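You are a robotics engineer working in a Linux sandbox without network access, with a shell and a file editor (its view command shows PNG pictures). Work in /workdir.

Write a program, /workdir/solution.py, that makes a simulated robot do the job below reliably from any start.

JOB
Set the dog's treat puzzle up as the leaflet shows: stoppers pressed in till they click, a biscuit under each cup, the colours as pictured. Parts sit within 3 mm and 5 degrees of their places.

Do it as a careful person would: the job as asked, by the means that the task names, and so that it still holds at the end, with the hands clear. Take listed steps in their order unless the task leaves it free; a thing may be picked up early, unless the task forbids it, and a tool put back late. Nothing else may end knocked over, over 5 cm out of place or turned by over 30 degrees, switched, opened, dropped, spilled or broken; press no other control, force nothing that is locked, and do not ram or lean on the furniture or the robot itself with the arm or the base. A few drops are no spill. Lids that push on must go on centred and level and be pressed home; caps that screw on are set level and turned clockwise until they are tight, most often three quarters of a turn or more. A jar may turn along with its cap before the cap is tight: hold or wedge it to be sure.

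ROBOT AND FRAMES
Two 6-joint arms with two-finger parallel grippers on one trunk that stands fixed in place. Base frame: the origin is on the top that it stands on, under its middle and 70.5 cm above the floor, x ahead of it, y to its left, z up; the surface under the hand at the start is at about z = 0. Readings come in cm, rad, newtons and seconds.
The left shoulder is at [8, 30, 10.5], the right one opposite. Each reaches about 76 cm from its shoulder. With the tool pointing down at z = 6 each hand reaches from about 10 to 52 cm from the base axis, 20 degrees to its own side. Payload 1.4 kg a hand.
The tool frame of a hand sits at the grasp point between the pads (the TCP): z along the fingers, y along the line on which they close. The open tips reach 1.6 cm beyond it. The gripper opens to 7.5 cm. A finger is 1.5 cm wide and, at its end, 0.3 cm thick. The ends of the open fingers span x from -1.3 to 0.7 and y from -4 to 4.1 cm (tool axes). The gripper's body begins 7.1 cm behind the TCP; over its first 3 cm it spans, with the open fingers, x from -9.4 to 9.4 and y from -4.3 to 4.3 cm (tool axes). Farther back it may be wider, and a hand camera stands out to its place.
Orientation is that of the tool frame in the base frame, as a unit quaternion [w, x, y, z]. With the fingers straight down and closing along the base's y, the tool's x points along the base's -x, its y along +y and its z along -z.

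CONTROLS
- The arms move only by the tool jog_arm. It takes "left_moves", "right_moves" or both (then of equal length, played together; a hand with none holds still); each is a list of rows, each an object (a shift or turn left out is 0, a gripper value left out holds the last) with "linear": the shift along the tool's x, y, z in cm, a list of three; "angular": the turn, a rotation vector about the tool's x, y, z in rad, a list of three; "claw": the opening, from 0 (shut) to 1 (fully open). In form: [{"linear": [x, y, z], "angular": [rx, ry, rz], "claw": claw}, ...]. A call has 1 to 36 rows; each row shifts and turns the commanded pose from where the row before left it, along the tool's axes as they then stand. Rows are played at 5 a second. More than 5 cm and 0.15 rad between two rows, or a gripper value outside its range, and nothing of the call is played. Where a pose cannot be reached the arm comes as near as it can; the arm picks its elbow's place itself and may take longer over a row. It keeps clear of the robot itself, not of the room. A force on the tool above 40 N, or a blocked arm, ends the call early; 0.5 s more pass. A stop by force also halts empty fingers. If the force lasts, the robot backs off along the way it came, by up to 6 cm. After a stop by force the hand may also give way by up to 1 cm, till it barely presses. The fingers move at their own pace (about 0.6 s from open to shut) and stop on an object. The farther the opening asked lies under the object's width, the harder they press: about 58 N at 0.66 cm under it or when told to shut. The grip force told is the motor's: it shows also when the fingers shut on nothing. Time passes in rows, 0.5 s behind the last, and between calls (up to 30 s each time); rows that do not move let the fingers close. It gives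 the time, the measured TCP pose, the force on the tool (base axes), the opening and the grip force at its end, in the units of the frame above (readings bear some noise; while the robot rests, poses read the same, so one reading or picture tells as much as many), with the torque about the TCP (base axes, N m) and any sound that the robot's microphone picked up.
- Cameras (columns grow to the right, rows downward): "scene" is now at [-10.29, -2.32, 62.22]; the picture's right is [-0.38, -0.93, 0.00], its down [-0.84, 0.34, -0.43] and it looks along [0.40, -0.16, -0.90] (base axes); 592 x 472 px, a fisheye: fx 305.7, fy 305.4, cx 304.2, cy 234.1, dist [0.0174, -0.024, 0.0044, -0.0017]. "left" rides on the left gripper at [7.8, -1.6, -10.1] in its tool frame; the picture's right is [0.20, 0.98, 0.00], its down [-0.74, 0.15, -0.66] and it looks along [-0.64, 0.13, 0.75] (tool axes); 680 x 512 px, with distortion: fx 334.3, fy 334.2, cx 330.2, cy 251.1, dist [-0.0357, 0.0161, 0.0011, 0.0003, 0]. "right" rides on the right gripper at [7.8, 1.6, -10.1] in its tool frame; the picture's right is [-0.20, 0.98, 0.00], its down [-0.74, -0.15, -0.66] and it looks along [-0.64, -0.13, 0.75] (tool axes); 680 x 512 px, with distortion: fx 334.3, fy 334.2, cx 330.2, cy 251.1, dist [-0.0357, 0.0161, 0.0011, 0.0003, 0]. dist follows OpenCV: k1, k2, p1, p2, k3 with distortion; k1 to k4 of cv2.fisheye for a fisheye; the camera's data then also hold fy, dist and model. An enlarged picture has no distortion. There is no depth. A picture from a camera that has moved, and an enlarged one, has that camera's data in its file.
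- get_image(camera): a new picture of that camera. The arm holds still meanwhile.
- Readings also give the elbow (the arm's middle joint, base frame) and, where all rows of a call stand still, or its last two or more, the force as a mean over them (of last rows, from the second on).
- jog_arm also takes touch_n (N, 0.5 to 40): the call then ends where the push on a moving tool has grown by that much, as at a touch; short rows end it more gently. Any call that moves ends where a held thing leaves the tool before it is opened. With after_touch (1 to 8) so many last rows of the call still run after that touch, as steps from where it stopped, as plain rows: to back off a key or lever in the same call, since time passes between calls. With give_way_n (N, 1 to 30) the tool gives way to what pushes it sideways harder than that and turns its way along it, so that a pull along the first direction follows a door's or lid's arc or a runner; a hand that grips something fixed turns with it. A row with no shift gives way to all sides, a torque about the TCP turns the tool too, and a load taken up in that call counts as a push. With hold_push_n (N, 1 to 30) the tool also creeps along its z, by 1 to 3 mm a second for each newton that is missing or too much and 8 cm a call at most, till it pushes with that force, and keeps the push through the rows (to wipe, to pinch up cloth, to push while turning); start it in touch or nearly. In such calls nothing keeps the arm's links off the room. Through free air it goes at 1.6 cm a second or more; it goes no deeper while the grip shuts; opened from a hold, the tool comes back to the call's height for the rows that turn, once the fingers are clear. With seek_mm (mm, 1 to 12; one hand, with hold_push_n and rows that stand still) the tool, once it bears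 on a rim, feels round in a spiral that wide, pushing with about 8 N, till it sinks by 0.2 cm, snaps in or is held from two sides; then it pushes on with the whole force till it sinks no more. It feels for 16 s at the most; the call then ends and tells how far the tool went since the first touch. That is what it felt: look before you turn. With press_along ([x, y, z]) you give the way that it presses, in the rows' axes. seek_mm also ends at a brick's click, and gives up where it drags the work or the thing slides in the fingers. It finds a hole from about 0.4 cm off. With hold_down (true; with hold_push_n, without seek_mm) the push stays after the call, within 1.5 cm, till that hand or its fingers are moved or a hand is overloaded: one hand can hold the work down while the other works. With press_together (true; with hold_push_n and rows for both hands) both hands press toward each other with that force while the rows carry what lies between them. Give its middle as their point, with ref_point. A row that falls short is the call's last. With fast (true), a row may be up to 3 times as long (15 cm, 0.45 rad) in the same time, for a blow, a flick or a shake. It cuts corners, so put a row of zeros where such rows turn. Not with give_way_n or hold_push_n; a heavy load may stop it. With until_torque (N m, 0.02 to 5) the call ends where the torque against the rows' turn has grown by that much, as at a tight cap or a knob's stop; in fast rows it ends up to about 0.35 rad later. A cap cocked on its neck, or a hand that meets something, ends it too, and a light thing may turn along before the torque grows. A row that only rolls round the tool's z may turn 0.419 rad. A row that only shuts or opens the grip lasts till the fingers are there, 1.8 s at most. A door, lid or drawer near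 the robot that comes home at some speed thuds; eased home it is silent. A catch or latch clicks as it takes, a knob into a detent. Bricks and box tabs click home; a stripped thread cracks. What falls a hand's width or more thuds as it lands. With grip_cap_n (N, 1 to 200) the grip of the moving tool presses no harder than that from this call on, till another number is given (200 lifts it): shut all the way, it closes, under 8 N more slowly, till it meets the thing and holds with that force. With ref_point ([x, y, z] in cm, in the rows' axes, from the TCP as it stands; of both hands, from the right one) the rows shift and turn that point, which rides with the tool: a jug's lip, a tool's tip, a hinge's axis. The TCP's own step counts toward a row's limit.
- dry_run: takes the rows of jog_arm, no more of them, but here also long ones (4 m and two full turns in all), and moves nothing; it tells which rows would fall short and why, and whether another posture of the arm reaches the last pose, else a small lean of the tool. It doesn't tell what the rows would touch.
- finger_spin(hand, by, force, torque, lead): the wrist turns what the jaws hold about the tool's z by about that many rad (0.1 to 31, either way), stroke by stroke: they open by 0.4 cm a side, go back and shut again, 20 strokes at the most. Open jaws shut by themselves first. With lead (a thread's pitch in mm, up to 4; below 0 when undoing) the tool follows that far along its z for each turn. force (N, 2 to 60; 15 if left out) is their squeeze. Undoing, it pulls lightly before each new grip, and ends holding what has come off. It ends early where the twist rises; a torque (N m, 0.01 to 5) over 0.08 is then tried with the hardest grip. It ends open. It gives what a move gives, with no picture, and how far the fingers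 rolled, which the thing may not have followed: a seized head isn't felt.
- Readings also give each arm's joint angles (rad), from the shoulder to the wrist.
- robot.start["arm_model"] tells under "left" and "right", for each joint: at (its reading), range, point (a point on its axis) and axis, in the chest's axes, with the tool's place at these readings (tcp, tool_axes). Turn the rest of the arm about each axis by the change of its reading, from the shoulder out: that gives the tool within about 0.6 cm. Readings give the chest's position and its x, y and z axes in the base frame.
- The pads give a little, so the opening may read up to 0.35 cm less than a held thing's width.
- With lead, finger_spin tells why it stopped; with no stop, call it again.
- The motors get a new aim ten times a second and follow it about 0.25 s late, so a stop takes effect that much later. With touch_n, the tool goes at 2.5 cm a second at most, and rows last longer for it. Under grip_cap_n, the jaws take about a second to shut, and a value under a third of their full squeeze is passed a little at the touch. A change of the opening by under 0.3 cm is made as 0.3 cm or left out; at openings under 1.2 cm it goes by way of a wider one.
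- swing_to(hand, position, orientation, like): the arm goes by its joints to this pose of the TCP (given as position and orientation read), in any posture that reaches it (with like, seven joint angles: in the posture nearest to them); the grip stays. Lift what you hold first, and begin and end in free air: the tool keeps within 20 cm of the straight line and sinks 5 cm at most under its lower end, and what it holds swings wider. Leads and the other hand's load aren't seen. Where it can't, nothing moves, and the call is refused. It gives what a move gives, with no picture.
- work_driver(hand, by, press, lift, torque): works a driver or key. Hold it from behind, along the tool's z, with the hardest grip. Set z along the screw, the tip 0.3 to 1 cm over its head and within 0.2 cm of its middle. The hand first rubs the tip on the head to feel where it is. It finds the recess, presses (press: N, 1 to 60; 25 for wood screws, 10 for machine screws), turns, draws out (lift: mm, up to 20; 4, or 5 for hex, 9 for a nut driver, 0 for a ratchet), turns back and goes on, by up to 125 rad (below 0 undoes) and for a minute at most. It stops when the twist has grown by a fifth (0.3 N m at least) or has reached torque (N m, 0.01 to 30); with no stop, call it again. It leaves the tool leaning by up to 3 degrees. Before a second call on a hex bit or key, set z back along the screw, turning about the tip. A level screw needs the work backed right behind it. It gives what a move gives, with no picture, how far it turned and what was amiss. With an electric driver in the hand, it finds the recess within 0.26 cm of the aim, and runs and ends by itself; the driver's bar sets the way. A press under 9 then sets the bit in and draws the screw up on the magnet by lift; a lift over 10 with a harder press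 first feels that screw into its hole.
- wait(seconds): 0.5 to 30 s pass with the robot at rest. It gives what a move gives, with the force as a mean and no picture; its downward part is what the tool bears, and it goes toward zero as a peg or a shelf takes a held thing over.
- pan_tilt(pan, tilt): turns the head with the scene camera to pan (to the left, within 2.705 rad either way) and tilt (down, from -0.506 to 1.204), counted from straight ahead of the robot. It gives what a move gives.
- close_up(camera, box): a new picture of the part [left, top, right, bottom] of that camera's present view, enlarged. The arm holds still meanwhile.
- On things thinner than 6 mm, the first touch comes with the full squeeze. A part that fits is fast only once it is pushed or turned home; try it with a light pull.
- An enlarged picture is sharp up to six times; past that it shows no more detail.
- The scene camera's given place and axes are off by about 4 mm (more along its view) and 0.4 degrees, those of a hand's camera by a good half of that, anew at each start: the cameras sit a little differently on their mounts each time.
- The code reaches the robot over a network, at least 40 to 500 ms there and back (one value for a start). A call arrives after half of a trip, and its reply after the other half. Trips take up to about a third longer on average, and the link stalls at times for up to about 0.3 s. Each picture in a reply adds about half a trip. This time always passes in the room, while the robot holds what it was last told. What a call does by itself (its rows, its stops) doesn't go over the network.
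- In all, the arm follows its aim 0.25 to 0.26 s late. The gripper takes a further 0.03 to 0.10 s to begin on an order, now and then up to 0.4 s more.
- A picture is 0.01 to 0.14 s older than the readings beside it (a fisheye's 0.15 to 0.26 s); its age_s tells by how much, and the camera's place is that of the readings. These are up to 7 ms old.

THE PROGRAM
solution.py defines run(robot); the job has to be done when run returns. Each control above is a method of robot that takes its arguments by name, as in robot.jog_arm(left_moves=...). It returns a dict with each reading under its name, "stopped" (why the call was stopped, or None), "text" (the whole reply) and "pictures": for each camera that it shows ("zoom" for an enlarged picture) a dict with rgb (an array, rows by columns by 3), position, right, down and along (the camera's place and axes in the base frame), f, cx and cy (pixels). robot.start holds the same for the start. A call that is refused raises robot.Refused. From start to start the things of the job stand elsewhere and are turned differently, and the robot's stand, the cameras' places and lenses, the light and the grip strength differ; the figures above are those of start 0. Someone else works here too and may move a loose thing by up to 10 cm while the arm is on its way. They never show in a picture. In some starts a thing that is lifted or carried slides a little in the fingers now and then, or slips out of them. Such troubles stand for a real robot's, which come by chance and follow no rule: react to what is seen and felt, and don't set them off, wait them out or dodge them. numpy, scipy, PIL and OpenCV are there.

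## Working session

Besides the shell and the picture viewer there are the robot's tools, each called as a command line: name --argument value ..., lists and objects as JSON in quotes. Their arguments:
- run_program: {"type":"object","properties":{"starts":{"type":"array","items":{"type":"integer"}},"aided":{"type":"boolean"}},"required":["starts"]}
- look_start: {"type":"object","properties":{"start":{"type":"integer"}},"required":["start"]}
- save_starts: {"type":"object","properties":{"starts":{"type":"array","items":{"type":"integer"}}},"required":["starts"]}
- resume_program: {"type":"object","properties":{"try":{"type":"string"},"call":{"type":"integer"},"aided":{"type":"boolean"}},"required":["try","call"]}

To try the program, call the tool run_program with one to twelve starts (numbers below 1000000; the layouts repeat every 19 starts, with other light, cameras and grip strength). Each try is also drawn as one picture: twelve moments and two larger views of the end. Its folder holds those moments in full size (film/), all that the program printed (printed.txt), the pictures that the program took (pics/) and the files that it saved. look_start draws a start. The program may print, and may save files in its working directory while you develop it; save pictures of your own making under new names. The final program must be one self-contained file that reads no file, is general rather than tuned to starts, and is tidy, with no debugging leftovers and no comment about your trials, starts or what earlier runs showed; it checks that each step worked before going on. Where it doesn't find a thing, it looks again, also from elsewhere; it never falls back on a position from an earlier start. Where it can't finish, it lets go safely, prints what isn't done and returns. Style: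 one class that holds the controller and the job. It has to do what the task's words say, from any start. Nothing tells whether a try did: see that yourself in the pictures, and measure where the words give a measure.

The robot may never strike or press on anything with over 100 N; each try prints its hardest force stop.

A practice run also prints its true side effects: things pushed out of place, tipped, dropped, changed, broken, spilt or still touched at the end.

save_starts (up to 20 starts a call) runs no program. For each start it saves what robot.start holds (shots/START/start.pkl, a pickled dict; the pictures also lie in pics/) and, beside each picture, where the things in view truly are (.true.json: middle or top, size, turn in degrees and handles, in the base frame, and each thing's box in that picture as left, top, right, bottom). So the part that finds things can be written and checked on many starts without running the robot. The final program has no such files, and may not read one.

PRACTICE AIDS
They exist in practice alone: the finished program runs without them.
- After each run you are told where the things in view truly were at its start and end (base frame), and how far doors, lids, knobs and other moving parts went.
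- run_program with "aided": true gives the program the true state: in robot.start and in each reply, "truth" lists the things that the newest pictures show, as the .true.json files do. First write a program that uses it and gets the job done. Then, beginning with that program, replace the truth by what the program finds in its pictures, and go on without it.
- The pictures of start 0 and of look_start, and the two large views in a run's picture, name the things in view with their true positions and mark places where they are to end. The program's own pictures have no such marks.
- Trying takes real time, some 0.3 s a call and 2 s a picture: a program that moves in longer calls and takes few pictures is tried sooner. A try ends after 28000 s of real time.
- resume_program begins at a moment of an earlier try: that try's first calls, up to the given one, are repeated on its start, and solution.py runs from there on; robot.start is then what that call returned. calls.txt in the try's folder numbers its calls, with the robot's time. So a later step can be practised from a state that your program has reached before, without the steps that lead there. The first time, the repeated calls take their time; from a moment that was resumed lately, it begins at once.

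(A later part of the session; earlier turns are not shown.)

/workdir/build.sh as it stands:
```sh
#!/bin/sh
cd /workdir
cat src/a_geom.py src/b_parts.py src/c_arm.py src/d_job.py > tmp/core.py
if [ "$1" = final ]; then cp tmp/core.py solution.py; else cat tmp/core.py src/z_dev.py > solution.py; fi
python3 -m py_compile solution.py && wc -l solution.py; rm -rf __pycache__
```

```bash
cd /workdir && cat src/z_dev.py && cat sm.sh lg.sh
```

```text
# ======== development only
import pickle, time, traceback
from PIL import Image
np.set_printoptions(precision=2, suppress=True, linewidth=200)
LOG = open("log.txt", "w")
STATE = SimpleNamespace(calls=0, fits=[], rgb={}, t=0.0, quiet=False, pics=[], draw={}, replies=[], results=[], truth=None)


def log(*a):
    print(f"[{STATE.calls}]", *a, file=LOG, flush=True)


def D6(d):
    return np.r_[d[:3], np.degrees(d[3:])]


class Proxy:
    def __init__(self, robot):
        self._r, self.start, self.Refused = robot, robot.start, robot.Refused

    def __getattr__(self, name):
        def call(**kw):
            STATE.calls += 1
            r = getattr(self._r, name)(**kw)
            STATE.replies.append((STATE.calls, name, kw, {k: v for k, v in r.items() if k not in ("pictures", "text")}))
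            if r.get("pictures") and "truth" in r and STATE.truth:
                log("TRUTH", [(t["name"], t["centre"]) for t in r["truth"] if STATE.truth in t["name"]])
            if r.get("pictures"):
                STATE.pics.append(STATE.calls)
            if name == "jog_arm":
                h = "left" if "left_moves" in kw else "right"
                extra = [l for l in r["text"].split("\n") if not l.startswith(("left_", "right_", "time_s", "chest", "head", "left joints", "right joints"))]
                log("jog", h, len(kw[h + "_moves"]), {k: v for k, v in kw.items() if "moves" not in k and k != "press_along"}, "t", r["time_s"], "P", r[h + "_position"], "F", r[h + "_ft_force"], "gap", r[h + "_finger_gap"], r[h + "_gripper_force"], *[e[:100 if e.startswith("stopped") else 300] for e in extra], *["KEY:" + k[:30] for k in r if not k.startswith(("left", "right", "chest", "head", "time")) and k not in ("text", "stopped", "pictures")])
            return r
        return call


_make_view, _fit = make_view, fit


def make_view(picture):
    v = _make_view(picture)
    v.n = STATE.calls
    v.pic = {k: x for k, x in picture.items() if k != "rgb"}
    return v


def fit(view, part, guess, spread, reach, others=(), starts=None, pivot=None, tries=1):
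    r = _fit(view, part, guess, spread, reach, others, starts, pivot, tries)
    STATE.results = STATE.results[-3:] + [r]
    views, start = [view], starts[0] if starts and len(starts) < 5 else None
    name = getattr(part, "name", "fingers")
    if not STATE.quiet:
        r.share = clarity(view, part, r.T, others)
        if r.share > 0.6 or pivot is not None or tries == 5: log("  fit", name, "clear %.2f score %.2f sight %.2f" % (r.share, r.score, r.sight), "col %.2f" % (colour_match(views[0], part, r.T, others) if part.colours else 0), "at", r.T[:3, 3], "yaw %.1f tilt %.1f" % (heading(r.T), tilt(r.T)), "d", D6(difference(guess if start is None else start, r.T)))
        for v in views:
            s, o, _ = visible_edges(part, r.T, v.T[:3, 3])
            k = in_sight(v, carry(r.T, s[:, :3]), others); s, o = s[k], o[k]
            STATE.draw.setdefault(v.n, []).append((project(v, carry(r.T, s[:, :3])).astype(np.float32), o, r.share))
        STATE.fits.append(dict(views=[(v.n, v.T, [(float(h.solids[2].corners[:, 1].min() * 2), T) for h, T in v.hiders]) for v in views], part=name, nsolids=len(part.solids), starts=starts, tries=tries, guess=guess, spread=spread, reach=reach, start=start, pivot=pivot, T=r.T, share=r.share,
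                               others=[(getattr(k, "name", None), T) for k, T in others]))
    return r


STATES, RESUME, DROPS, STOP_AT = {}, None, {}, 99


class Dev(TreatPuzzle):
    def prepare(self):
        if not RESUME:
            return super().prepare()
        s = RESUME
        for arm, a in zip(self.arms, s["arms"]):
            vars(arm).update(a)
        self.note(self.first)
        self.head_mount = s["head"]
        self.board, self.leaflet = SimpleNamespace(kind=BOARD, T=s["board"]), SimpleNamespace(kind=LEAFLET, T=s["leaflet"])
        self.steps = [(KINDS[n], seat) for n, seat in s["steps"]]
        self.loose = [SimpleNamespace(kind=KINDS[n], T=T, fallen=f) for n, T, f in s["loose"]]
        self.placed = [SimpleNamespace(kind=self.steps[i][0], seat=self.steps[i][1], hangs=h) for i, h in s["placed"]]
        self.trays = [((RIM_WITH_RACK, RIM)[i], T) for i, T in s["trays"]]
        self.sure, self.tries = s["sure"], s["tries"]
        self.drop = s["drop"] and (self.arms[s["drop"][0]], *s["drop"][1:])

    def save(self, tries):
        start = dict(self.robot.start)
        start["pictures"] = {k: {**p, "rgb": np.zeros_like(p["rgb"])} for k, p in start["pictures"].items()}
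        start.pop("truth", None)
        STATE.start = getattr(STATE, "start", start)
        STATES[STATE.calls] = dict(
            calls=STATE.calls, start=STATE.start, head=self.head_mount, board=self.board.T, leaflet=self.leaflet.T,
            arms=[dict(offsets=a.offsets, base=a.base, mount=a.mount, parked=a.parked) for a in self.arms],
            steps=[(k.name, s) for k, s in self.steps], loose=[(i.kind.name, i.T, i.fallen) for i in self.loose],
            trays=[(0 if k is RIM_WITH_RACK else 1, T) for k, T in self.trays], sure=self.sure, tries=tries,
            drop=self.drop and (int(self.drop[0] is self.arms[1]), *self.drop[1:]),
            placed=[(next(n for n, (k, s) in enumerate(self.steps) if k is i.kind and s is i.seat), i.hangs) for i in self.placed])

    def advance(self):
        self.save(0)
        kind, seat = self.undone()[0]
        if len(self.placed) >= STOP_AT:
            raise KeyError("stop here")
        log("STEP", kind.name, seat[:3, 3], "tries", self.tries)
        super().advance()

    def recover(self):
        if not any(a.held for a in self.arms):
            self.save(self.tries - 1)
        log("RECOVER")
        super().recover()
        self.report()

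    def report(self):
        log("KNOWN missing", dict(self.missing()), "trays", [(T[:2, 3], round(heading(T))) for k, T in self.trays])
        for i in self.loose:
            if i.fallen:
                log("KNOWN", i.kind.name, carry(i.T, i.kind.middle), "axis", i.T[:3, 2])

    def survey(self, fallen):
        t = time.time()
        super().survey(fallen)
        log("SURVEY %.0fs" % (time.time() - t), dict(self.missing()), [(k is RIM, T[:2, 3], round(heading(T))) for k, T in self.trays])

    def put(self, arm, seat):
        n = len(self.placed)
        if DROPS.get(n):
            x, y, z, spin = DROPS[n].pop(0)
            tool = tool_at(arm)
            target = tool_pose((tool[0, 3] + x, tool[1, 3] + y, z), wrap(heading(tool) + 180), 180 - tilt(tool) + spin)
            log("DROP at", target[:3, 3])
            self.travel(arm, target)
            self.set_gap(arm, 7.5)
        super().put(arm, seat)

    def misplaced(self, view, item):
        n = len(STATE.fits)
        r = super().misplaced(view, item)
        snug, free = STATE.results[-2:]
        log("CONFIRM", item.kind.name, D6(difference(STATE.fits[-1]["guess"], free.T)), "MISPLACED" if r else "", "snug %.2f sight %.2f gain %.2f" % (snug.share, snug.sight, free.score - snug.score))
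        return r

    def offset(self, arm, goal):
        o = super().offset(arm, goal)
        if o != getattr(STATE, "o", None):
            log("  OFFSET %.2f %.2f" % o, D6(difference(goal, tool_at(arm) @ arm.held.grip)))
        STATE.o = o
        return o

    def measure_held(self, arm, view):
        STATE.quiet, taken = True, arm.held.taken
        try:
            T = super().measure_held(arm, view)
        finally:
            STATE.quiet = False
            fit_held(view, arm.held.kind, tool_at(arm), [arm.held.grip], self.things())
        if arm.held.taken is not taken:
            D = inverse(taken) @ arm.held.taken
            log("SLID", arm.held.kind.name, D[:3, 3], np.degrees(rotvec(D)))
        return T

    def calibrate(self, arm):
        super().calibrate(arm)
        log("calibrated", arm.name, np.degrees(arm.offsets), arm.base, (inverse(arm.read_mount) @ arm.mount)[:3, 3])

    def plan(self, item, seat):
        t = time.time()
        arm, grasp = super().plan(item, seat)
        T = item.T @ grasp.T
        log("PLAN", "" if grasp.direct else "DETOUR", item.kind.name, item.T[:3, 3], arm.name, "yaw %.0f lean %.0f" % (wrap(heading(T) + 180), 180 - tilt(T)), "%.1fs" % (time.time() - t))
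        return arm, grasp

    def set_down(self, arm):
        log("SET DOWN", arm.held.kind.name)
        super().set_down(arm)
        log("SET DOWN at", self.drop[1:])

    def measure(self, arm, seat):
        held, goal = super().measure(arm, seat)
        log("MEASURE", arm.held.kind.name, "off", D6(difference(goal, held)), "grip", D6(difference(arm.held.taken, arm.held.grip)))
        return held, goal


_print = print


def print(*a, **k):
    _print(*a, **k)
    if "file" not in k:
        log("PRINT", *a)


def run(robot):
    t = time.time()
    try:
        proxy = Proxy(robot)
        if RESUME:
            proxy.start = RESUME["start"]
            STATE.calls = RESUME["calls"]
        job = Dev(proxy)
        job.first = robot.start
        job.run()
    except Exception:
        log(traceback.format_exc())
        print(traceback.format_exc()[-200:])
    finally:
        print("calls", STATE.calls, "real %.0f s, cpu %.0f s" % (time.time() - t, time.process_time()))
        pickle.dump((STATE.fits, STATE.draw, STATE.pics), open("fits.pkl", "wb"))
        pickle.dump(STATE.replies, open("replies.pkl", "wb"))
        pickle.dump(STATES, open("states.pkl", "wb"))
#!/bin/bash
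# sm.sh RUN : summary of all tries of a run
for d in /workdir/runs/$1*; do
 echo "== $(basename $d) steps $(grep -c STEP $d/log.txt) confirms $(grep -c CONFIRM $d/log.txt)"
 grep -E "PRINT|SLID|heard: [^s]|stopped in|Error" $d/log.txt | sed 's/ *\]/]/g; s/\[ */[/g; s/  */ /g; s/KEY.*//' | cut -c1-${W:-200}
 grep CONFIRM $d/log.txt | sed 's/\[ */[/g' | python3 -c "
import sys,re,numpy as np
for l in sys.stdin:
    v=np.array(l.split('[')[2].split(']')[0].split(),float)
    if np.abs(v[:3]).max()>0.25 or np.abs(v[3:]).max()>2.5: print(l.strip())"
 grep MEASURE $d/log.txt | python3 -c "
import sys,re,numpy as np
for l in sys.stdin:
    v=np.array(l.split('grip [')[1].split(']')[0].split(),float)
    if np.abs(v[:3]).max()>0.45 or np.abs(v[3:]).max()>4: print(l.split(' off')[0],'grip',v)"
done
#!/bin/bash
# lg.sh run from to [pattern] : part of a log
f=$(ls -d /workdir/runs/$1 /workdir/runs/$1* 2>/dev/null | head -1)/log.txt
awk -v a=$2 -v b=$3 'match($0,/^\[[0-9]+\]/){n=substr($0,2,RLENGTH-2)+0; if(n>=a&&n<=b)print}' $f | grep -E "${4:-.}" | sed 's/ *\]/]/g; s/\[ */[/g; s/  */ /g' | cut -c1-${W:-210}
```

```bash
cd /workdir && ./build.sh
```

```text
1864 solution.py
```

run_program --starts '[12,17,8,13]'

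```text
start 12: the program ran to its end; ended at 908 s after 409 calls; force stops 0; side effects: none; picture: runs/046_start12/film.png
truly, at the start (base frame, cm): puzzle board middle [31.2, -7.9, 1.2], turned -91.0 degrees; puzzle upright middle [35.3, -34.7, 7.6], turned -87.0 degrees; puzzle upright middle [35.7, -42.2, 7.6], turned -87.0 degrees; puzzle upright middle [36.1, -49.7, 7.6], turned -87.0 degrees; treat bottle middle [25.4, -36.5, 4.7], turned -87.0 degrees; treat bottle middle [26.1, -48.9, 4.7], turned -87.0 degrees; dog biscuit middle [24.6, 35.2, 1.3], turned -92.0 degrees; hiding cup middle [35.8, 25.8, 3.3], turned -92.0 degrees; dog biscuit middle [24.4, 29.0, 1.3], turned -92.0 degrees; hiding cup middle [35.5, 17.5, 3.3], turned -92.0 degrees; dog biscuit middle [24.2, 22.8, 1.3], turned -92.0 degrees; hiding cup middle [36.1, 34.1, 3.3], turned -92.0 degrees; bottle stopper middle [22.3, 15.2, 1.4], turned -92.0 degrees; bottle stopper middle [29.4, 12.5, 1.4], turned -92.0 degrees; treat tray middle [29.7, 23.5, 0.6], turned -92.0 degrees; treat puzzle leaflet middle [54.0, 18.0, 13.3], turned -90.0 degrees
truly, at the end (base frame, cm): puzzle board middle [31.2, -7.9, 1.2], turned -91.0 degrees; puzzle upright middle [36.4, 0.3, 8.0], turned -91.0 degrees; puzzle upright middle [36.3, -8.0, 8.0], turned -91.0 degrees; puzzle upright middle [36.1, -16.3, 8.0], turned -91.0 degrees; treat bottle middle [36.4, -3.8, 10.8], turned 89.0 degrees; treat bottle middle [36.2, -12.2, 10.8], turned 88.0 degrees; hiding cup middle [26.5, 0.5, 4.7], turned -153.0 degrees; hiding cup middle [26.2, -7.9, 4.7], turned -138.0 degrees; hiding cup middle [26.1, -16.0, 4.7], turned -168.0 degrees; bottle stopper middle [36.2, -12.2, 15.3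], turned -18.0 degrees; bottle stopper middle [36.4, -3.8, 15.3], turned -108.0 degrees; coffee mill crank middle [29.0, -78.7, 19.8], turned to 0.0 degrees (shut 0.0, open 360.0); coffee mill drawer middle [26.8, -72.0, 3.2], slid to 0.0 (shut 0.0, open 7.5); coffee mill middle [29.0, -72.0, 8.3], turned -90.0 degrees; mug middle [24.4, -88.1, 4.6], turned 150.0 degrees
truly, parts that move: coffee mill crank turns from 0 (shut) to 360 (open) degrees: 0 at the start, 0 to 0 on the way, 0 at the end; coffee mill drawer slides from 0 (shut) to 75 (open) mm: 0 at the start, 0 to 0 on the way, 0 at the end
The puzzle is set up.
calls 409 real 1171 s, cpu 237 s

start 17: the program ran to its end; ended at 1547 s after 506 calls; force stops 0; side effects: none; picture: runs/046_start17/film.png
truly, at the start (base frame, cm): puzzle board middle [22.7, -3.2, 1.2], turned -98.0 degrees; puzzle upright middle [31.9, -27.7, 7.6], turned -90.0 degrees; puzzle upright middle [31.9, -35.2, 7.6], turned -90.0 degrees; puzzle upright middle [31.9, -42.7, 7.6], turned -90.0 degrees; treat bottle middle [21.9, -29.0, 4.7], turned -90.0 degrees; hiding cup middle [31.0, 30.4, 3.3], turned -93.0 degrees; dog biscuit middle [19.7, 33.8, 1.3], turned -93.0 degrees; hiding cup middle [30.5, 22.1, 3.3], turned -93.0 degrees; dog biscuit middle [19.3, 27.7, 1.3], turned -93.0 degrees; hiding cup middle [31.5, 38.7, 3.3], turned -93.0 degrees; bottle stopper middle [17.2, 20.2, 1.4], turned -93.0 degrees; bottle stopper middle [24.2, 17.2, 1.4], turned -93.0 degrees; treat puzzle leaflet middle [49.0, 23.0, 13.3], turned -90.0 degrees; upright tray middle [26.7, -35.2, 1.0], turned -90.0 degrees; treat tray middle [24.9, 28.2, 0.6], turned -93.0 degrees; coffee pad middle [35.0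, -57.5, 1.8], turned 0.0 degrees
truly, at the end (base frame, cm): puzzle board middle [22.7, -3.2, 1.2], turned -98.0 degrees; puzzle upright middle [28.8, 4.3, 8.0], turned -98.0 degrees; puzzle upright middle [27.7, -3.8, 8.0], turned -98.0 degrees; puzzle upright middle [26.5, -12.1, 8.0], turned -98.0 degrees; treat bottle middle [28.3, 0.2, 10.8], turned -98.0 degrees; treat bottle middle [41.3, -18.6, 2.1], turned 22.0 degrees; dog biscuit middle [20.0, 40.0, 1.3], turned -93.0 degrees; hiding cup middle [31.0, 30.4, 3.3], turned -93.0 degrees; dog biscuit middle [19.7, 33.8, 1.3], turned -93.0 degrees; hiding cup middle [30.5, 22.1, 3.3], turned -93.0 degrees; dog biscuit middle [19.3, 27.7, 1.3], turned -93.0 degrees; hiding cup middle [31.5, 38.7, 3.3], turned -93.0 degrees; bottle stopper middle [43.0, -22.9, 2.1], turned 23.0 degrees; bottle stopper middle [28.3, 0.2, 15.3], turned -71.0 degrees; coffee mill crank middle [24.0, -73.7, 19.8], turned to 0.0 degrees (shut 0.0, open 360.0); coffee mill middle [24.0, -67.0, 8.3], turned -90.0 degrees
truly, parts that move: coffee mill crank turns from 0 (shut) to 360 (open) degrees: 0 at the start, 0 to 0 on the way, 0 at the end; coffee mill drawer slides from 0 (shut) to 75 (open) mm: 0 at the start, 0 to 0 on the way, 0 at the end
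Setback: the stopper has not stayed in its place
Setback: the stopper does not go in
Setback: the right arm was stopped on its way
Setback: the right arm was stopped on its way
Setback: the right arm was stopped on its way
Setback: a bottle is no longer in its place
Given up: too many setbacks. Not in place: bottle, stopper, biscuit, biscuit, biscuit, blue cup, yellow cup, red cup.
calls 506 real 1933 s, cpu 582 s

start 8: the program ran to its end; ended at 910 s after 362 calls; force stops 0; side effects: none; picture: runs/046_start8/film.png
truly, at the start (base frame, cm): puzzle board middle [30.8, -9.7, 1.2], turned -89.0 degrees; puzzle upright middle [35.6, -33.3, 7.6], turned -87.0 degrees; puzzle upright middle [35.9, -40.8, 7.6], turned -87.0 degrees; puzzle upright middle [36.3, -48.3, 7.6], turned -87.0 degrees; treat bottle middle [25.6, -35.1, 4.7], turned -87.0 degrees; treat bottle middle [26.2, -47.5, 4.7], turned -87.0 degrees; dog biscuit middle [23.8, 36.0, 1.3], turned -87.0 degrees; hiding cup middle [35.8, 27.6, 3.3], turned -87.0 degrees; dog biscuit middle [24.2, 29.8, 1.3], turned -87.0 degrees; hiding cup middle [36.3, 19.3, 3.3], turned -87.0 degrees; dog biscuit middle [24.5, 23.6, 1.3], turned -87.0 degrees; hiding cup middle [35.4, 35.9, 3.3], turned -87.0 degrees; bottle stopper middle [23.3, 15.9, 1.4], turned -87.0 degrees; bottle stopper middle [30.6, 13.8, 1.4], turned -87.0 degrees; treat tray middle [30.0, 24.8, 0.6], turned -87.0 degrees; upright tray middle [30.7, -41.1, 1.0], turned -87.0 degrees
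truly, at the end (base frame, cm): puzzle board middle [30.8, -9.7, 1.2], turned -89.0 degrees; puzzle upright middle [35.7, -1.3, 8.0], turned -89.0 degrees; puzzle upright middle [35.8, -9.6, 8.0], turned -89.0 degrees; puzzle upright middle [36.0, -17.9, 8.0], turned -89.0 degrees; treat bottle middle [35.8, -5.5, 10.8], turned 90.0 degrees; treat bottle middle [36.0, -13.8, 10.8], turned 91.0 degrees; hiding cup middle [25.7, -1.4, 4.7], turned -161.0 degrees; hiding cup middle [25.8, -9.7, 4.7], turned -143.0 degrees; hiding cup middle [26.0, -18.1, 4.7], turned -173.0 degrees; bottle stopper middle [35.9, -13.8, 15.3], turned -10.0 degrees; bottle stopper middle [35.8, -5.5, 15.3], turned -101.0 degrees; coffee mill crank middle [29.0, -78.7, 19.8], turned to 0.0 degrees (shut 0.0, open 360.0); coffee mill drawer middle [26.8, -72.0, 3.2], slid to 0.0 (shut 0.0, open 7.5); coffee mill middle [29.0, -72.0, 8.3], turned -90.0 degrees; mug middle [24.4, -88.1, 4.6], turned 150.0 degrees
truly, parts that move: coffee mill crank turns from 0 (shut) to 360 (open) degrees: 0 at the start, 0 to 0 on the way, 0 at the end; coffee mill drawer slides from 0 (shut) to 75 (open) mm: 0 at the start, 0 to 0 on the way, 0 at the end
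The puzzle is set up.
calls 362 real 1105 s, cpu 234 s

start 13: the program ran to its end; ended at 973 s after 452 calls; force stops 0; side effects: none; picture: runs/046_start13/film.png
truly, at the start (base frame, cm): puzzle board middle [29.4, -9.0, 1.2], turned -81.0 degrees; puzzle upright middle [36.9, -32.7, 7.6], turned -90.0 degrees; puzzle upright middle [36.9, -40.2, 7.6], turned -90.0 degrees; puzzle upright middle [36.9, -47.7, 7.6], turned -90.0 degrees; treat bottle middle [26.9, -34.0, 4.7], turned -90.0 degrees; treat bottle middle [26.9, -46.4, 4.7], turned -90.0 degrees; dog biscuit middle [24.7, 37.3, 1.3], turned -87.0 degrees; hiding cup middle [36.6, 28.8, 3.3], turned -87.0 degrees; dog biscuit middle [25.0, 31.1, 1.3], turned -87.0 degrees; hiding cup middle [37.0, 20.6, 3.3], turned -87.0 degrees; dog biscuit middle [25.3, 24.9, 1.3], turned -87.0 degrees; hiding cup middle [36.2, 37.1, 3.3], turned -87.0 degrees; bottle stopper middle [24.0, 17.2, 1.4], turned -87.0 degrees; bottle stopper middle [31.3, 15.1, 1.4], turned -87.0 degrees; treat tray middle [30.7, 26.1, 0.6], turned -87.0 degrees; upright tray middle [31.7, -40.2, 1.0], turned -90.0 degrees
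truly, at the end (base frame, cm): puzzle board middle [29.4, -9.0, 1.2], turned -81.0 degrees; puzzle upright middle [33.0, 0.0, 8.0], turned -81.0 degrees; puzzle upright middle [34.3, -8.1, 8.0], turned -81.0 degrees; puzzle upright middle [35.7, -16.4, 8.0], turned -80.0 degrees; treat bottle middle [33.7, -4.1, 10.8], turned 100.0 degrees; treat bottle middle [34.9, -12.1, 10.8], turned 99.0 degrees; hiding cup middle [23.1, -1.5, 4.7], turned -153.0 degrees; hiding cup middle [24.4, -9.8, 4.7], turned -153.0 degrees; hiding cup middle [25.8, -17.9, 4.7], turned 177.0 degrees; bottle stopper middle [35.0, -12.1, 15.3], turned -161.0 degrees; bottle stopper middle [33.7, -4.1, 15.3], turned -77.0 degrees; coffee mill crank middle [29.0, -78.7, 19.8], turned to 0.0 degrees (shut 0.0, open 360.0); coffee mill drawer middle [26.8, -72.0, 3.2], slid to 0.0 (shut 0.0, open 7.5); coffee mill middle [29.0, -72.0, 8.3], turned -90.0 degrees; mug middle [24.4, -88.1, 4.6], turned 150.0 degrees
truly, parts that move: coffee mill crank turns from 0 (shut) to 360 (open) degrees: 0 at the start, 0 to 0 on the way, 0 at the end; coffee mill drawer slides from 0 (shut) to 75 (open) mm: 0 at the start, 0 to 0 on the way, 0 at the end
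Setback: the board is nowhere to be seen
Setback: the board is nowhere to be seen
Setback: the board is nowhere to be seen
Setback: the board is nowhere to be seen
Setback: the board is nowhere to be seen
Setback: the board is nowhere to be seen
Setback: the board is nowhere to be seen
Setback: the board is nowhere to be seen
Setback: the board is nowhere to be seen
Given up: too many setbacks. Not in place: nothing that is known.
calls 452 real 1266 s, cpu 302 s
```

```bash
cd /workdir && W=170 ./sm.sh 046_start17 | grep -v "CONFIRM upright" | head -40; grep -n "STEP\|RECOVER" runs/046_start17/log.txt | cut -c1-100; grep -n "STEP\|RECOVER" runs/046_start13/log.txt | tail -12 | cut -c1-100
```

```text
== 046_start17 steps 12 confirms 34
[206] PRINT Setback: the stopper has not stayed in its place
[315] PRINT Setback: the stopper does not go in
[316] PRINT Setback: the right arm was stopped on its way
[317] PRINT Setback: the right arm was stopped on its way
[335] PRINT Setback: the right arm was stopped on its way
[348] PRINT Setback: a bottle is no longer in its place
[506] PRINT Given up: too many setbacks. Not in place: bottle, stopper, biscuit, biscuit, biscuit, blue cup, yellow cup, red cup.
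[506] PRINT calls 506 real 1933 s, cpu 582 s
173:[35] STEP upright [5.  8.3 0.9] tries 1
210:[56] STEP upright [5.  0.  0.9] tries 1
248:[77] STEP upright [ 5.  -8.3  0.9] tries 1
295:[104] STEP bottle [ 5.    4.15 13.15] tries 1
336:[126] STEP bottle [ 5.   -4.15 13.15] tries 1
377:[149] STEP stopper [ 5.    4.15 14.34] tries 1
430:[177] STEP stopper [ 5.   -4.15 14.34] tries 1
477:[206] RECOVER
566:[226] STEP stopper [ 5.   -4.15 14.34] tries 2
707:[315] RECOVER
711:[316] RECOVER
715:[317] RECOVER
749:[335] RECOVER
926:[365] STEP bottle [ 5.   -4.15 13.15] tries 6
948:[377] RECOVER
1056:[403] STEP bottle [ 5.   -4.15 13.15] tries 7
1076:[413] RECOVER
1216:[448] STEP bottle [ 5.   -4.15 13.15] tries 8
1240:[462] RECOVER
1340:[486] STEP bottle [ 5.   -4.15 13.15] tries 9
635:[287] STEP biscuit [-5.    8.3   1.52] tries 1
678:[313] STEP blue cup [-5.  -8.3  1.9] tries 1
745:[350] STEP yellow cup [-5.   0.   1.9] tries 1
782:[372] STEP red cup [-5.   8.3  1.9] tries 1
830:[404] RECOVER
837:[410] RECOVER
844:[416] RECOVER
849:[422] RECOVER
855:[428] RECOVER
862:[434] RECOVER
868:[440] RECOVER
874:[446] RECOVER
```

View /workdir/runs/046_start17/film.png

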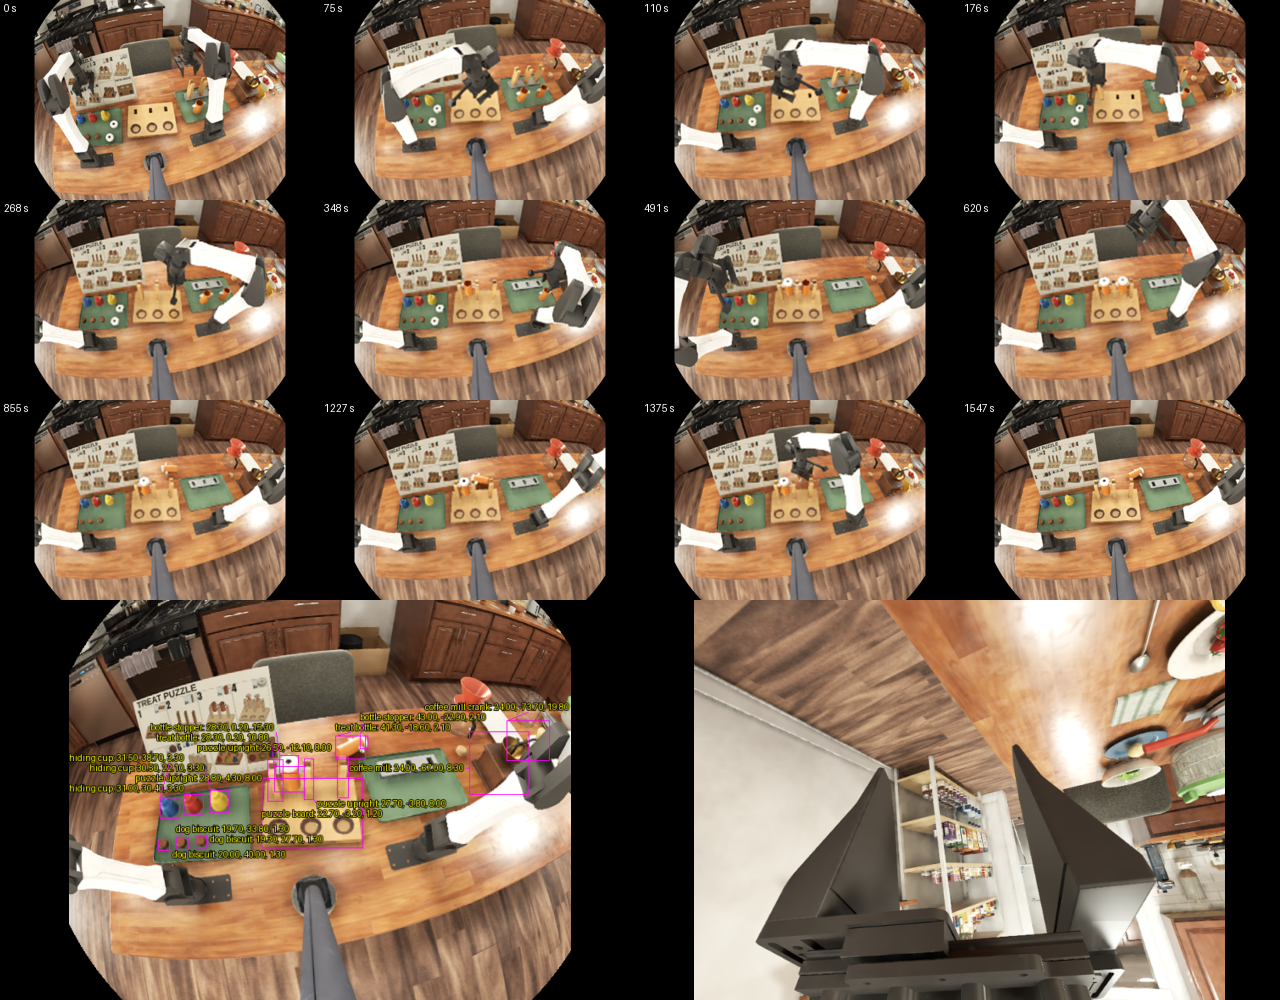

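```bash
cd /workdir && W=200 ./lg.sh 046_start17 190 232 | grep -v "CONFIRM upright" | grep -v "fit board\|fit upright" | head -70
```

```text
[190] jog left 31 {} t 511.0 P [27.05, -7.91, 19.8] F [-0.3, 1.1, -0.8] gap 4.18 47.3
[191] fit stopper clear 0.89 score 0.44 sight 1.00 col 0.95 at [26.82 -8.02 17.17] yaw -97.5 tilt 0.8 d [-0. -0. -0. -0.08 0.18 -0.]
[191] fit bottle clear 0.96 score 0.45 sight 0.57 col 0.21 at [26.66 -8.26 13.18] yaw -8.5 tilt 0.9 d [0. 0.02 0.04 -0.84 -0.21 -0.43]
[192] jog left 5 {} t 514.6 P [26.91, -8.34, 19.9] F [-0.5, 0.3, -0.5] gap 4.18 47.6
[193] fit stopper clear 0.92 score 0.47 sight 1.00 col 0.93 at [26.72 -8.49 17.26] yaw -98.4 tilt 0.9 d [0. -0. -0. -0.01 0.01 -0.]
[193] fit bottle clear 0.96 score 0.45 sight 0.60 col 0.09 at [26.69 -8.23 13.21] yaw -8.6 tilt 0.6 d [-0.01 0.03 0.04 -0.58 0.12 -0.69]
[193] MEASURE stopper off [0.03 -0.27 2.87 -0.25 -0.5 0.2] grip [-0. 0.02 -0. 0.01 -0.09 -0.]
[193] OFFSET 0.27 2.87 [0.03 -0.27 2.87 -0.25 -0.5 0.2]
[194] jog left 1 {} t 517.6 P [26.84, -8.07, 18.18] F [1.5, -2.0, 0.4] gap 4.18 47.3
[195] fit stopper clear 0.89 score 0.48 sight 1.00 col 0.95 at [26.51 -8.22 15.53] yaw -98.7 tilt 0.4 d [0. 0. 0. -0.01 0.02 -0.]
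[195] fit bottle clear 0.81 score 0.47 sight 0.45 col 0.22 at [26.72 -8.28 13.12] yaw -8.5 tilt 0.1 d [0.02 -0.02 -0.07 0.11 0. -0.4]
[195] MEASURE stopper off [-0.22 0.05 1.21 0.07 0.47 -0.19] grip [0. 0.02 -0. 0.06 -0.06 -0.02]
[195] OFFSET 0.22 1.21 [-0.22 0.05 1.21 0.07 0.47 -0.19]
[196] jog left 1 {} t 520.6 P [26.82, -8.29, 18.17] F [2.1, -3.4, 1.2] gap 4.18 47.2
[196] OFFSET 0.14 1.21 [-0.06 -0.13 1.21 -0.33 0.04 -0.42]
[197] jog left 1 {} t 521.4 P [26.92, -8.13, 18.03] F [0.1, 0.3, 0.3] gap 4.18 47.4
[197] OFFSET 0.06 1.07 [0.05 0.04 1.07 -0.09 -0.14 0.02]
[198] jog left 3 {} t 522.6 P [26.99, -8.24, 17.18] F [-0.1, -0.7, 2.2] gap 4.18 47.5
[199] jog left 4 {} t 524.0 P [26.97, -8.18, 17.08] F [0.5, -1.1, 4.8] gap 4.18 47.7
[200] jog left 4 {} t 525.4 P [26.96, -8.15, 16.96] F [0.3, 0.5, 7.6] gap 4.18 47.0
[201] jog left 4 {} t 526.8 P [26.95, -8.16, 16.9] F [0.3, 0.0, 10.9] gap 4.18 47.9
[202] jog left 4 {} t 528.2 P [26.98, -8.05, 16.73] F [-0.1, 0.5, 13.2] gap 4.18 48.1 heard: snap KEY:heard
[203] jog left 8 {} t 530.4 P [26.95, -8.2, 17.04] F [-0.7, 1.2, -1.4] gap 4.18 47.4
[204] jog left 3 {} t 531.8 P [26.96, -8.23, 17.06] F [-0.6, -0.3, 0.5] gap 5.16 0.0
[205] jog left 3 {} t 533.0 P [27.0, -6.7, 21.11] F [-1.0, 1.8, -1.0] gap 5.16 0.1
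[206] fit bottle clear 0.16 score 0.53 sight 0.30 col 0.47 at [26.84 -8.18 13.14] yaw -8.0 tilt 0.5 d [-0.02 -0.09 -0.04 -0.12 -0.32 -0.2]
[206] fit stopper clear 0.20 score 0.68 sight 0.93 col 0.95 at [26.84 -8.19 14.37] yaw -8.1 tilt 0.3 d [-0.04 -0.09 0.08 0.08 -0.19 0.]
[206] CONFIRM stopper [-0.04 -0.09 0.08 0.08 -0.19 0.] MISPLACED snug 0.20 sight 0.93 gain 0.00
[206] PRINT Setback: the stopper has not stayed in its place
[206] RECOVER
[207] jog left 3 {} t 535.9 P [27.06, -6.58, 21.13] F [-1.7, 0.9, -0.6] gap 6.17 0.0
[208] jog left 1 {} t 536.7 P [26.99, -6.65, 22.61] F [-1.3, 2.1, -1.8] gap 6.17 0.1
[209] jog left 36 {} t 545.0 P [28.6, 66.03, 30.36] F [1.2, 1.6, 1.8] gap 6.17 0.0
[210] jog left 20 {} t 549.7 P [-4.44, 71.28, 27.42] F [-0.4, 2.6, 1.2] gap 6.17 0.1
[211] jog left 36 {} t 557.9 P [43.9, 15.47, 30.27] F [2.0, -1.3, 2.3] gap 7.46 0.1
[212] jog left 22 {} t 562.9 P [25.05, -5.09, 21.65] F [0.5, -1.1, 0.5] gap 7.46 0.0
[213] fit stopper clear 0.77 score 0.35 sight 0.39 col 0.89 at [32.88 -31.98 2.25] yaw 178.8 tilt 162.5 d [-0.03 0.48 0.09 -13.81 10.72 0.06]
[213] fit stopper clear 0.65 score 0.40 sight 0.39 col 0.89 at [32.77 -30.1 2.05] yaw -124.2 tilt 88.1 d [0.15 -0.05 -0.31 -1.63 0.95 -8.09]
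[213] fit stopper clear 0.87 score 0.40 sight 0.30 col 0.90 at [31.16 -30.3 2.11] yaw 152.6 tilt 95.2 d [-0.12 0.11 -0.25 2.57 4.48 4.79]
[213] fit stopper clear 0.60 score 0.46 sight 0.49 col 0.95 at [38.24 -17.67 2.76] yaw 61.6 tilt 102.3 d [-0.23 -0.1 0.4 10.66 -6.12 2.96]
[213] fit stopper clear 0.63 score 0.48 sight 0.50 col 0.95 at [38.29 -17.95 2.77] yaw 71.1 tilt 107.8 d [0.06 -0.08 0.41 17.26 -4.66 -7.49]
[213] fit stopper clear 0.65 score 0.32 sight 0.37 col 0.89 at [32.48 -30.12 2.38] yaw 71.3 tilt 98.9 d [0.09 -0.17 0.02 8.66 -2.16 -9.36]
[213] fit stopper clear 0.62 score 0.53 sight 0.54 col 0.95 at [36.92 -19.36 2.58] yaw -170.5 tilt 94.1 d [-0.11 -0.3 0.22 -1.1 4. -11.51]
[213] fit stopper clear 0.62 score 0.35 sight 0.61 col 0.95 at [39.4 -20.74 2.15] yaw 179.7 tilt 171.1 d [0.25 0.02 -0.01 -4.59 7.68 -0.02]
[213] fit stopper clear 1.00 score 0.75 sight 0.94 col 0.95 at [26.8 -8.2 14.38] yaw -7.8 tilt 0.6 d [-0.02 0.09 0.13 0.29 -0.4 0.]
[213] fit stopper clear 1.00 score 0.75 sight 0.94 col 0.95 at [26.79 -8.2 14.39] yaw -7.8 tilt 0.7 d [-0.02 0.1 -0.52 0.33 -0.38 0.]
[214] jog left 36 {} t 575.4 P [33.04, 61.9, 30.26] F [-2.2, -2.0, -3.7] gap 7.46 0.0
[215] jog left 22 {} t 578.0 P [6.43, 72.24, 31.33] F [0.3, -1.6, -2.4] gap 7.46 0.0 left hand out of reach, approached as far as the arm can: row 10 (row 10: joint 4 at its end (1 is at the shoulder)
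[216] jog left 11 {} t 580.9 P [-4.53, 71.26, 27.12] F [0.0, 0.9, 1.1] gap 7.46 0.0
[220] fit bottle clear 0.92 score 0.56 sight 0.53 col 0.68 at [28.06 -0.09 13.18] yaw -7.7 tilt 0.6 d [0.04 -0.08 -0.09 -0.12 -0.65 0.22]
[220] fit stopper clear 0.99 score 0.75 sight 1.00 col 0.97 at [28.1 -0.1 14.38] yaw -7.7 tilt 0.3 d [0.06 -0.01 0.01 0.11 0.85 -0.]
[220] fit stopper clear 0.99 score 0.75 sight 0.79 col 0.97 at [28.21 -0.1 14.26] yaw -7.7 tilt 0.4 d [0.17 -0.01 -0.11 0.43 0.85 0.]
[220] CONFIRM stopper [0.17 -0.01 -0.11 0.43 0.85 0.] snug 0.99 sight 1.00 gain 0.00
[220] fit bottle clear 0.68 score 0.37 sight 0.87 col 0.65 at [26.85 -8.3 13.22] yaw -8.1 tilt 0.8 d [-0.02 -0.07 -0.04 -0.35 -0.83 -0.16]
[220] fit bottle clear 0.68 score 0.38 sight 0.87 col 0.64 at [26.98 -8.32 13.05] yaw -8.1 tilt 0.7 d [0.11 -0.1 -0.22 -0.33 -0.63 -0.16]
[220] CONFIRM bottle [0.11 -0.1 -0.22 -0.33 -0.63 -0.16] snug 0.68 sight 0.87 gain 0.00
[220] fit bottle clear 0.92 score 0.56 sight 0.53 col 0.68 at [28.01 -0.09 13.24] yaw -7.7 tilt 0.7 d [-0.01 -0.08 -0.03 -0.13 -0.71 0.23]
[220] fit bottle clear 0.92 score 0.56 sight 0.53 col 0.68 at [28.1 -0.09 13.12] yaw -7.7 tilt 0.5 d [0.08 -0.09 -0.15 -0.12 -0.56 0.23]
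[220] CONFIRM bottle [0.08 -0.09 -0.15 -0.12 -0.56 0.23] snug 0.92 sight 0.53 gain 0.01
[226] fit biscuit clear 0.85 score 0.62 sight 1.00 col 0.96 at [19.48 27.46 0.01] yaw 0.0 tilt 0.3 d [0.04 0.01 0.01 -0.09 -0.15 0.]
[226] fit biscuit clear 0.85 score 0.64 sight 1.00 col 0.95 at [20.02 39.75 0.31] yaw -0.0 tilt 0.1 d [-0.01 -0.02 0.05 -0.06 0.04 -0.]
[226] fit biscuit clear 0.80 score 0.64 sight 1.00 col 0.95 at [19.81 33.68 0.05] yaw 0.0 tilt 0.3 d [0.06 0.05 -0.06 -0.09 -0.1 0.]
[226] fit red cup clear 0.89 score 0.65 sight 1.00 col 0.97 at [30.77 30. 0.68] yaw -0.0 tilt 0.6 d [-0.02 0. 0.08 0.14 -0.02 -0.]
[226] fit yellow cup clear 0.95 score 0.72 sight 1.00 col 0.99 at [30.19 21.64 0.98] yaw -0.0 tilt 1.0 d [-0.02 0. 0.11 0.08 -0.25 -0.]
[226] fit blue cup clear 0.85 score 0.58 sight 1.00 col 0.93 at [31.25 38.3 0.6] yaw 0.0 tilt 0.7 d [0. 0.01 0.05 0.13 -0.06 -0.]
[226] fit stopper clear 0.61 score 0.29 sight 0.76 col 0.80 at [31.33 -25.03 2.44] yaw -90.8 tilt 87.5 d [-0.02 0.21 0.08 -2.47 0. -1.46]
[226] fit stopper clear 0.73 score 0.27 sight 0.70 col 0.80 at [30.71 -25.47 2.63] yaw 118.8 tilt 95.1 d [0.24 0.29 0.27 4.41 2.55 -2.35]
[226] fit stopper clear 0.91 score 0.67 sight 0.40 col 0.99 at [38.54 -11.65 2.2] yaw 149.0 tilt 81.5 d [-0.28 -0.15 -0.16 4.25 7.31 -1.65]
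[226] fit stopper clear 0.89 score 0.66 sight 0.40 col 0.99 at [38.54 -11.71 2.13] yaw 140.5 tilt 81.0 d [-0.13 -0.01 -0.23 6.39 6.4 10.97]
[226] fit stopper clear 0.90 score 0.62 sight 0.40 col 0.99 at [39.02 -9.65 2.09] yaw -167.5 tilt 81.8 d [-0.3 -0.07 -0.27 -2.12 7.92 -4.96]
```

```bash
cd /workdir && W=200 ./lg.sh 046_start13 398 412; for s in 12 8; do grep CONFIRM runs/046_start$s/log.txt | sed 's/\[ */[/g; s/  */ /g' | cut -c1-120; done
```

```text
[398] jog left 22 {} t 870.2 P [-6.19, 71.36, 27.56] F [1.1, -1.4, -2.1] gap 3.22 0.1
[400] fit board clear 0.99 score 0.57 sight 0.59 col 0.96 at [29.82 -8.8 -0.09] yaw 9.4 tilt 0.6 d [-0.33 0. -0.09 -0.39 -0.4 0.41]
[402] fit board clear 0.60 score 0.28 sight 0.41 col 0.96 at [28.39 -0.5 -0.23] yaw 10.0 tilt 0.5 d [0.19 -0.15 -0.23 0.06 -0.5 -2.01]
[402] fit board clear 0.98 score 0.61 sight 0.28 col 0.98 at [29.98 -8.74 -0.49] yaw 9.4 tilt 0.9 d [-0.17 0.06 -0.49 -0.38 -0.82 -2.64]
[404] fit board clear 0.99 score 0.66 sight 0.26 col 0.87 at [30.08 -9.01 -0.39] yaw 9.3 tilt 0.2 d [-0.07 -0.21 -0.39 0.12 0.12 0.31]
[404] PRINT Setback: the board is nowhere to be seen
[404] RECOVER
[406] fit board clear 0.99 score 0.56 sight 0.60 col 0.96 at [29.81 -8.77 -0.1] yaw 9.4 tilt 0.6 d [-0.34 0.03 -0.1 -0.42 -0.38 0.44]
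[406] fit board clear 0.63 score 0.12 sight 0.58 col 0.97 at [28.65 -2.27 0.42] yaw 5.9 tilt 0.3 d [-0.2 0.03 0.42 -0.26 0.07 -0.13]
[408] fit board clear 0.63 score 0.30 sight 0.38 col 0.96 at [29.03 -0.73 -1.22] yaw 9.2 tilt 1.1 d [0.83 -0.38 -1.22 0.07 -1.09 -2.82]
[408] fit board clear 0.98 score 0.62 sight 0.27 col 0.98 at [30. -8.75 -0.52] yaw 9.3 tilt 0.9 d [-0.15 0.05 -0.52 -0.34 -0.83 -2.66]
[410] fit board clear 0.99 score 0.66 sight 0.27 col 0.88 at [30.11 -9.02 -0.43] yaw 9.3 tilt 0.2 d [-0.04 -0.22 -0.43 0.12 0.09 0.31]
[410] PRINT Setback: the board is nowhere to be seen
[410] RECOVER
[412] fit board clear 0.99 score 0.57 sight 0.61 col 0.96 at [29.73 -8.76 -0.07] yaw 9.4 tilt 0.3 d [-0.42 0.04 -0.07 -0.13 -0.22 0.38]
[412] fit board clear 0.62 score 0.12 sight 0.57 col 0.97 at [28.81 -2.26 -0.26] yaw 6.1 tilt 0.4 d [-0.04 0.04 -0.26 -0.35 -0.07 0.09]
[57] CONFIRM upright [0.57 -0.05 -0.15 -0.11 -1.4 1.13] snug 0.89 sight 0.61 gain 0.03
[80] CONFIRM upright [0.79 -0.13 -0.28 -0.24 -1.46 1.12] snug 0.80 sight 0.58 gain 0.05
[110] CONFIRM upright [0.52 -0.11 -0.25 -0.21 -0.83 0.84] snug 0.78 sight 0.60 gain 0.03
[137] CONFIRM bottle [-0.02 -0.13 0.09 0.91 0.34 -0.68] snug 0.99 sight 0.55 gain 0.04
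[164] CONFIRM bottle [-0.03 -0.06 0.01 1.25 0.06 0.14] snug 0.99 sight 0.68 gain 0.00
[192] CONFIRM stopper [-0.02 -0.14 0.05 0.46 -0.19 0.01] snug 0.95 sight 0.88 gain 0.01
[223] CONFIRM stopper [0.04 0.1 -0.06 -0.77 0.29 -0.01] snug 0.99 sight 0.91 gain 0.00
[256] CONFIRM biscuit [0.05 0.14 -0.03 0.48 -0.11 -0. ] snug 0.82 sight 0.50 gain 0.00
[283] CONFIRM biscuit [0.06 -0.21 -0.06 -0.1 -0.48 0. ] snug 0.66 sight 0.50 gain -0.01
[307] CONFIRM biscuit [-0.06 0.02 -0.03 0.62 0.34 -0. ] snug 0.73 sight 0.51 gain 0.00
[359] CONFIRM blue cup [0. 0.07 -0.14 0.51 0.18 -0. ] snug 0.95 sight 0.70 gain 0.01
[380] CONFIRM yellow cup [-0.07 0.01 -0.02 0.43 -0.3 -0. ] snug 0.85 sight 0.70 gain 0.01
[403] CONFIRM red cup [-0.01 0.09 -0.05 0.72 0.12 -0. ] snug 0.94 sight 0.70 gain 0.00
[409] CONFIRM red cup [-0.04 -0.02 -0.13 0.04 1.04 0. ] snug 0.94 sight 0.69 gain 0.01
[409] CONFIRM yellow cup [-0.1 -0.12 -0.04 -0.09 0.36 0. ] snug 0.87 sight 0.69 gain -0.00
[409] CONFIRM blue cup [0.12 0.02 -0.29 -0.05 0.19 0. ] snug 0.89 sight 0.69 gain 0.01
[409] CONFIRM biscuit [0. 0. 0. 0. 0. 0.] snug 0.00 sight 0.00 gain nan
[409] CONFIRM biscuit [0. 0. 0. 0. 0. 0.] snug 0.00 sight 0.00 gain nan
[409] CONFIRM biscuit [0. 0. 0. 0. 0. 0.] snug 0.00 sight 0.00 gain nan
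[409] CONFIRM stopper [0.14 -0.03 -0.07 0.21 0.95 0. ] snug 0.99 sight 0.74 gain 0.01
[409] CONFIRM stopper [0.11 0. -0.04 0.2 1.19 0. ] snug 0.98 sight 0.90 gain -0.01
[409] CONFIRM bottle [0.17 -0.17 -0.17 -0.17 -0.89 -0.6 ] snug 0.96 sight 0.52 gain 0.01
[409] CONFIRM bottle [0.1 -0.03 -0.08 -0.04 -0.15 0.04] snug 0.92 sight 0.56 gain 0.01
[409] CONFIRM upright [0.44 -0.21 -0.3 -0.31 -0.75 0.13] snug 0.84 sight 0.67 gain 0.03
[409] CONFIRM upright [0.32 -0.04 -0.2 -0.08 -0.46 -0.04] snug 0.88 sight 0.67 gain 0.00
[409] CONFIRM upright [-0.1 0.02 0.14 0.05 -0.11 0.05] snug 0.91 sight 0.68 gain -0.03
[57] CONFIRM upright [0.42 -0.05 -0.12 -0.17 -1. 0.75] snug 0.85 sight 0.61 gain 0.01
[80] CONFIRM upright [0.1 -0.03 -0.04 -0.12 -0.25 0.19] snug 0.81 sight 0.69 gain 0.00
[104] CONFIRM upright [-0.34 -0.03 0.16 -0.25 0.49 -0.24] snug 0.82 sight 0.59 gain -0.06
[126] CONFIRM bottle [0.04 -0.07 0.11 1.4 -0.58 -0.35] snug 0.99 sight 0.60 gain 0.03
[149] CONFIRM bottle [0.02 -0.03 0.06 1.29 -0.86 0.02] snug 0.99 sight 0.60 gain 0.01
[176] CONFIRM stopper [0.03 0.07 -0.04 -0.8 0.15 0.01] snug 0.93 sight 0.94 gain 0.00
[205] CONFIRM stopper [0.01 0.05 0. -0.89 0.33 -0. ] snug 0.82 sight 1.00 gain 0.00
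[235] CONFIRM biscuit [0.03 0.16 -0.01 -0. 0.35 -0. ] snug 0.84 sight 0.51 gain 0.01
[259] CONFIRM biscuit [-0.14 0.03 -0.07 -0.44 0.47 -0. ] snug 0.78 sight 0.55 gain 0.03
[283] CONFIRM biscuit [0.01 0.14 -0.08 -0.33 0.43 0. ] snug 0.75 sight 0.53 gain 0.00
[308] CONFIRM blue cup [-0.02 -0.04 -0.07 0.1 0.35 -0. ] snug 0.97 sight 0.70 gain 0.00
[330] CONFIRM yellow cup [-0.02 0.07 -0.06 0. 0.15 -0. ] snug 0.87 sight 0.70 gain 0.00
[356] CONFIRM red cup [-0.06 0.06 -0.05 0.28 -0.02 -0. ] snug 0.94 sight 0.70 gain -0.00
[362] CONFIRM red cup [-0.05 0.02 -0.14 -0.26 0.48 0. ] snug 0.91 sight 0.70 gain 0.00
[362] CONFIRM yellow cup [-0.08 0.03 0.04 -0.75 0.08 0. ] snug 0.90 sight 0.69 gain 0.00
[362] CONFIRM blue cup [-0.03 -0.06 -0.04 -0.18 0.19 0. ] snug 0.92 sight 0.69 gain 0.00
[362] CONFIRM biscuit [0. 0. 0. 0. 0. 0.] snug 0.00 sight 0.00 gain nan
[362] CONFIRM biscuit [0. 0. 0. 0. 0. 0.] snug 0.00 sight 0.00 gain nan
[362] CONFIRM biscuit [0. 0. 0. 0. 0. 0.] snug 0.00 sight 0.00 gain nan
[362] CONFIRM stopper [0.19 -0.05 -0.11 0.18 0.67 -0. ] snug 1.00 sight 0.73 gain 0.01
[362] CONFIRM stopper [0.26 -0.01 -0.19 0.31 0.76 0. ] snug 0.99 sight 0.77 gain 0.03
[362] CONFIRM bottle [0.16 -0.11 -0.16 -0.38 -0.81 -0.14] snug 0.92 sight 0.52 gain 0.02
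[362] CONFIRM bottle [0.06 -0. -0.1 -0.29 -0.38 -0.81] snug 0.94 sight 0.55 gain 0.00
[362] CONFIRM upright [0.5 -0.22 -0.33 -0.45 -0.8 0.19] snug 0.92 sight 0.66 gain 0.05
[362] CONFIRM upright [0.42 -0.11 -0.27 -0.33 -0.74 0.21] snug 0.87 sight 0.67 gain 0.02
[362] CONFIRM upright [0.08 -0.05 -0.02 -0.25 -0.21 0.17] snug 0.85 sight 0.79 gain 0.00
```

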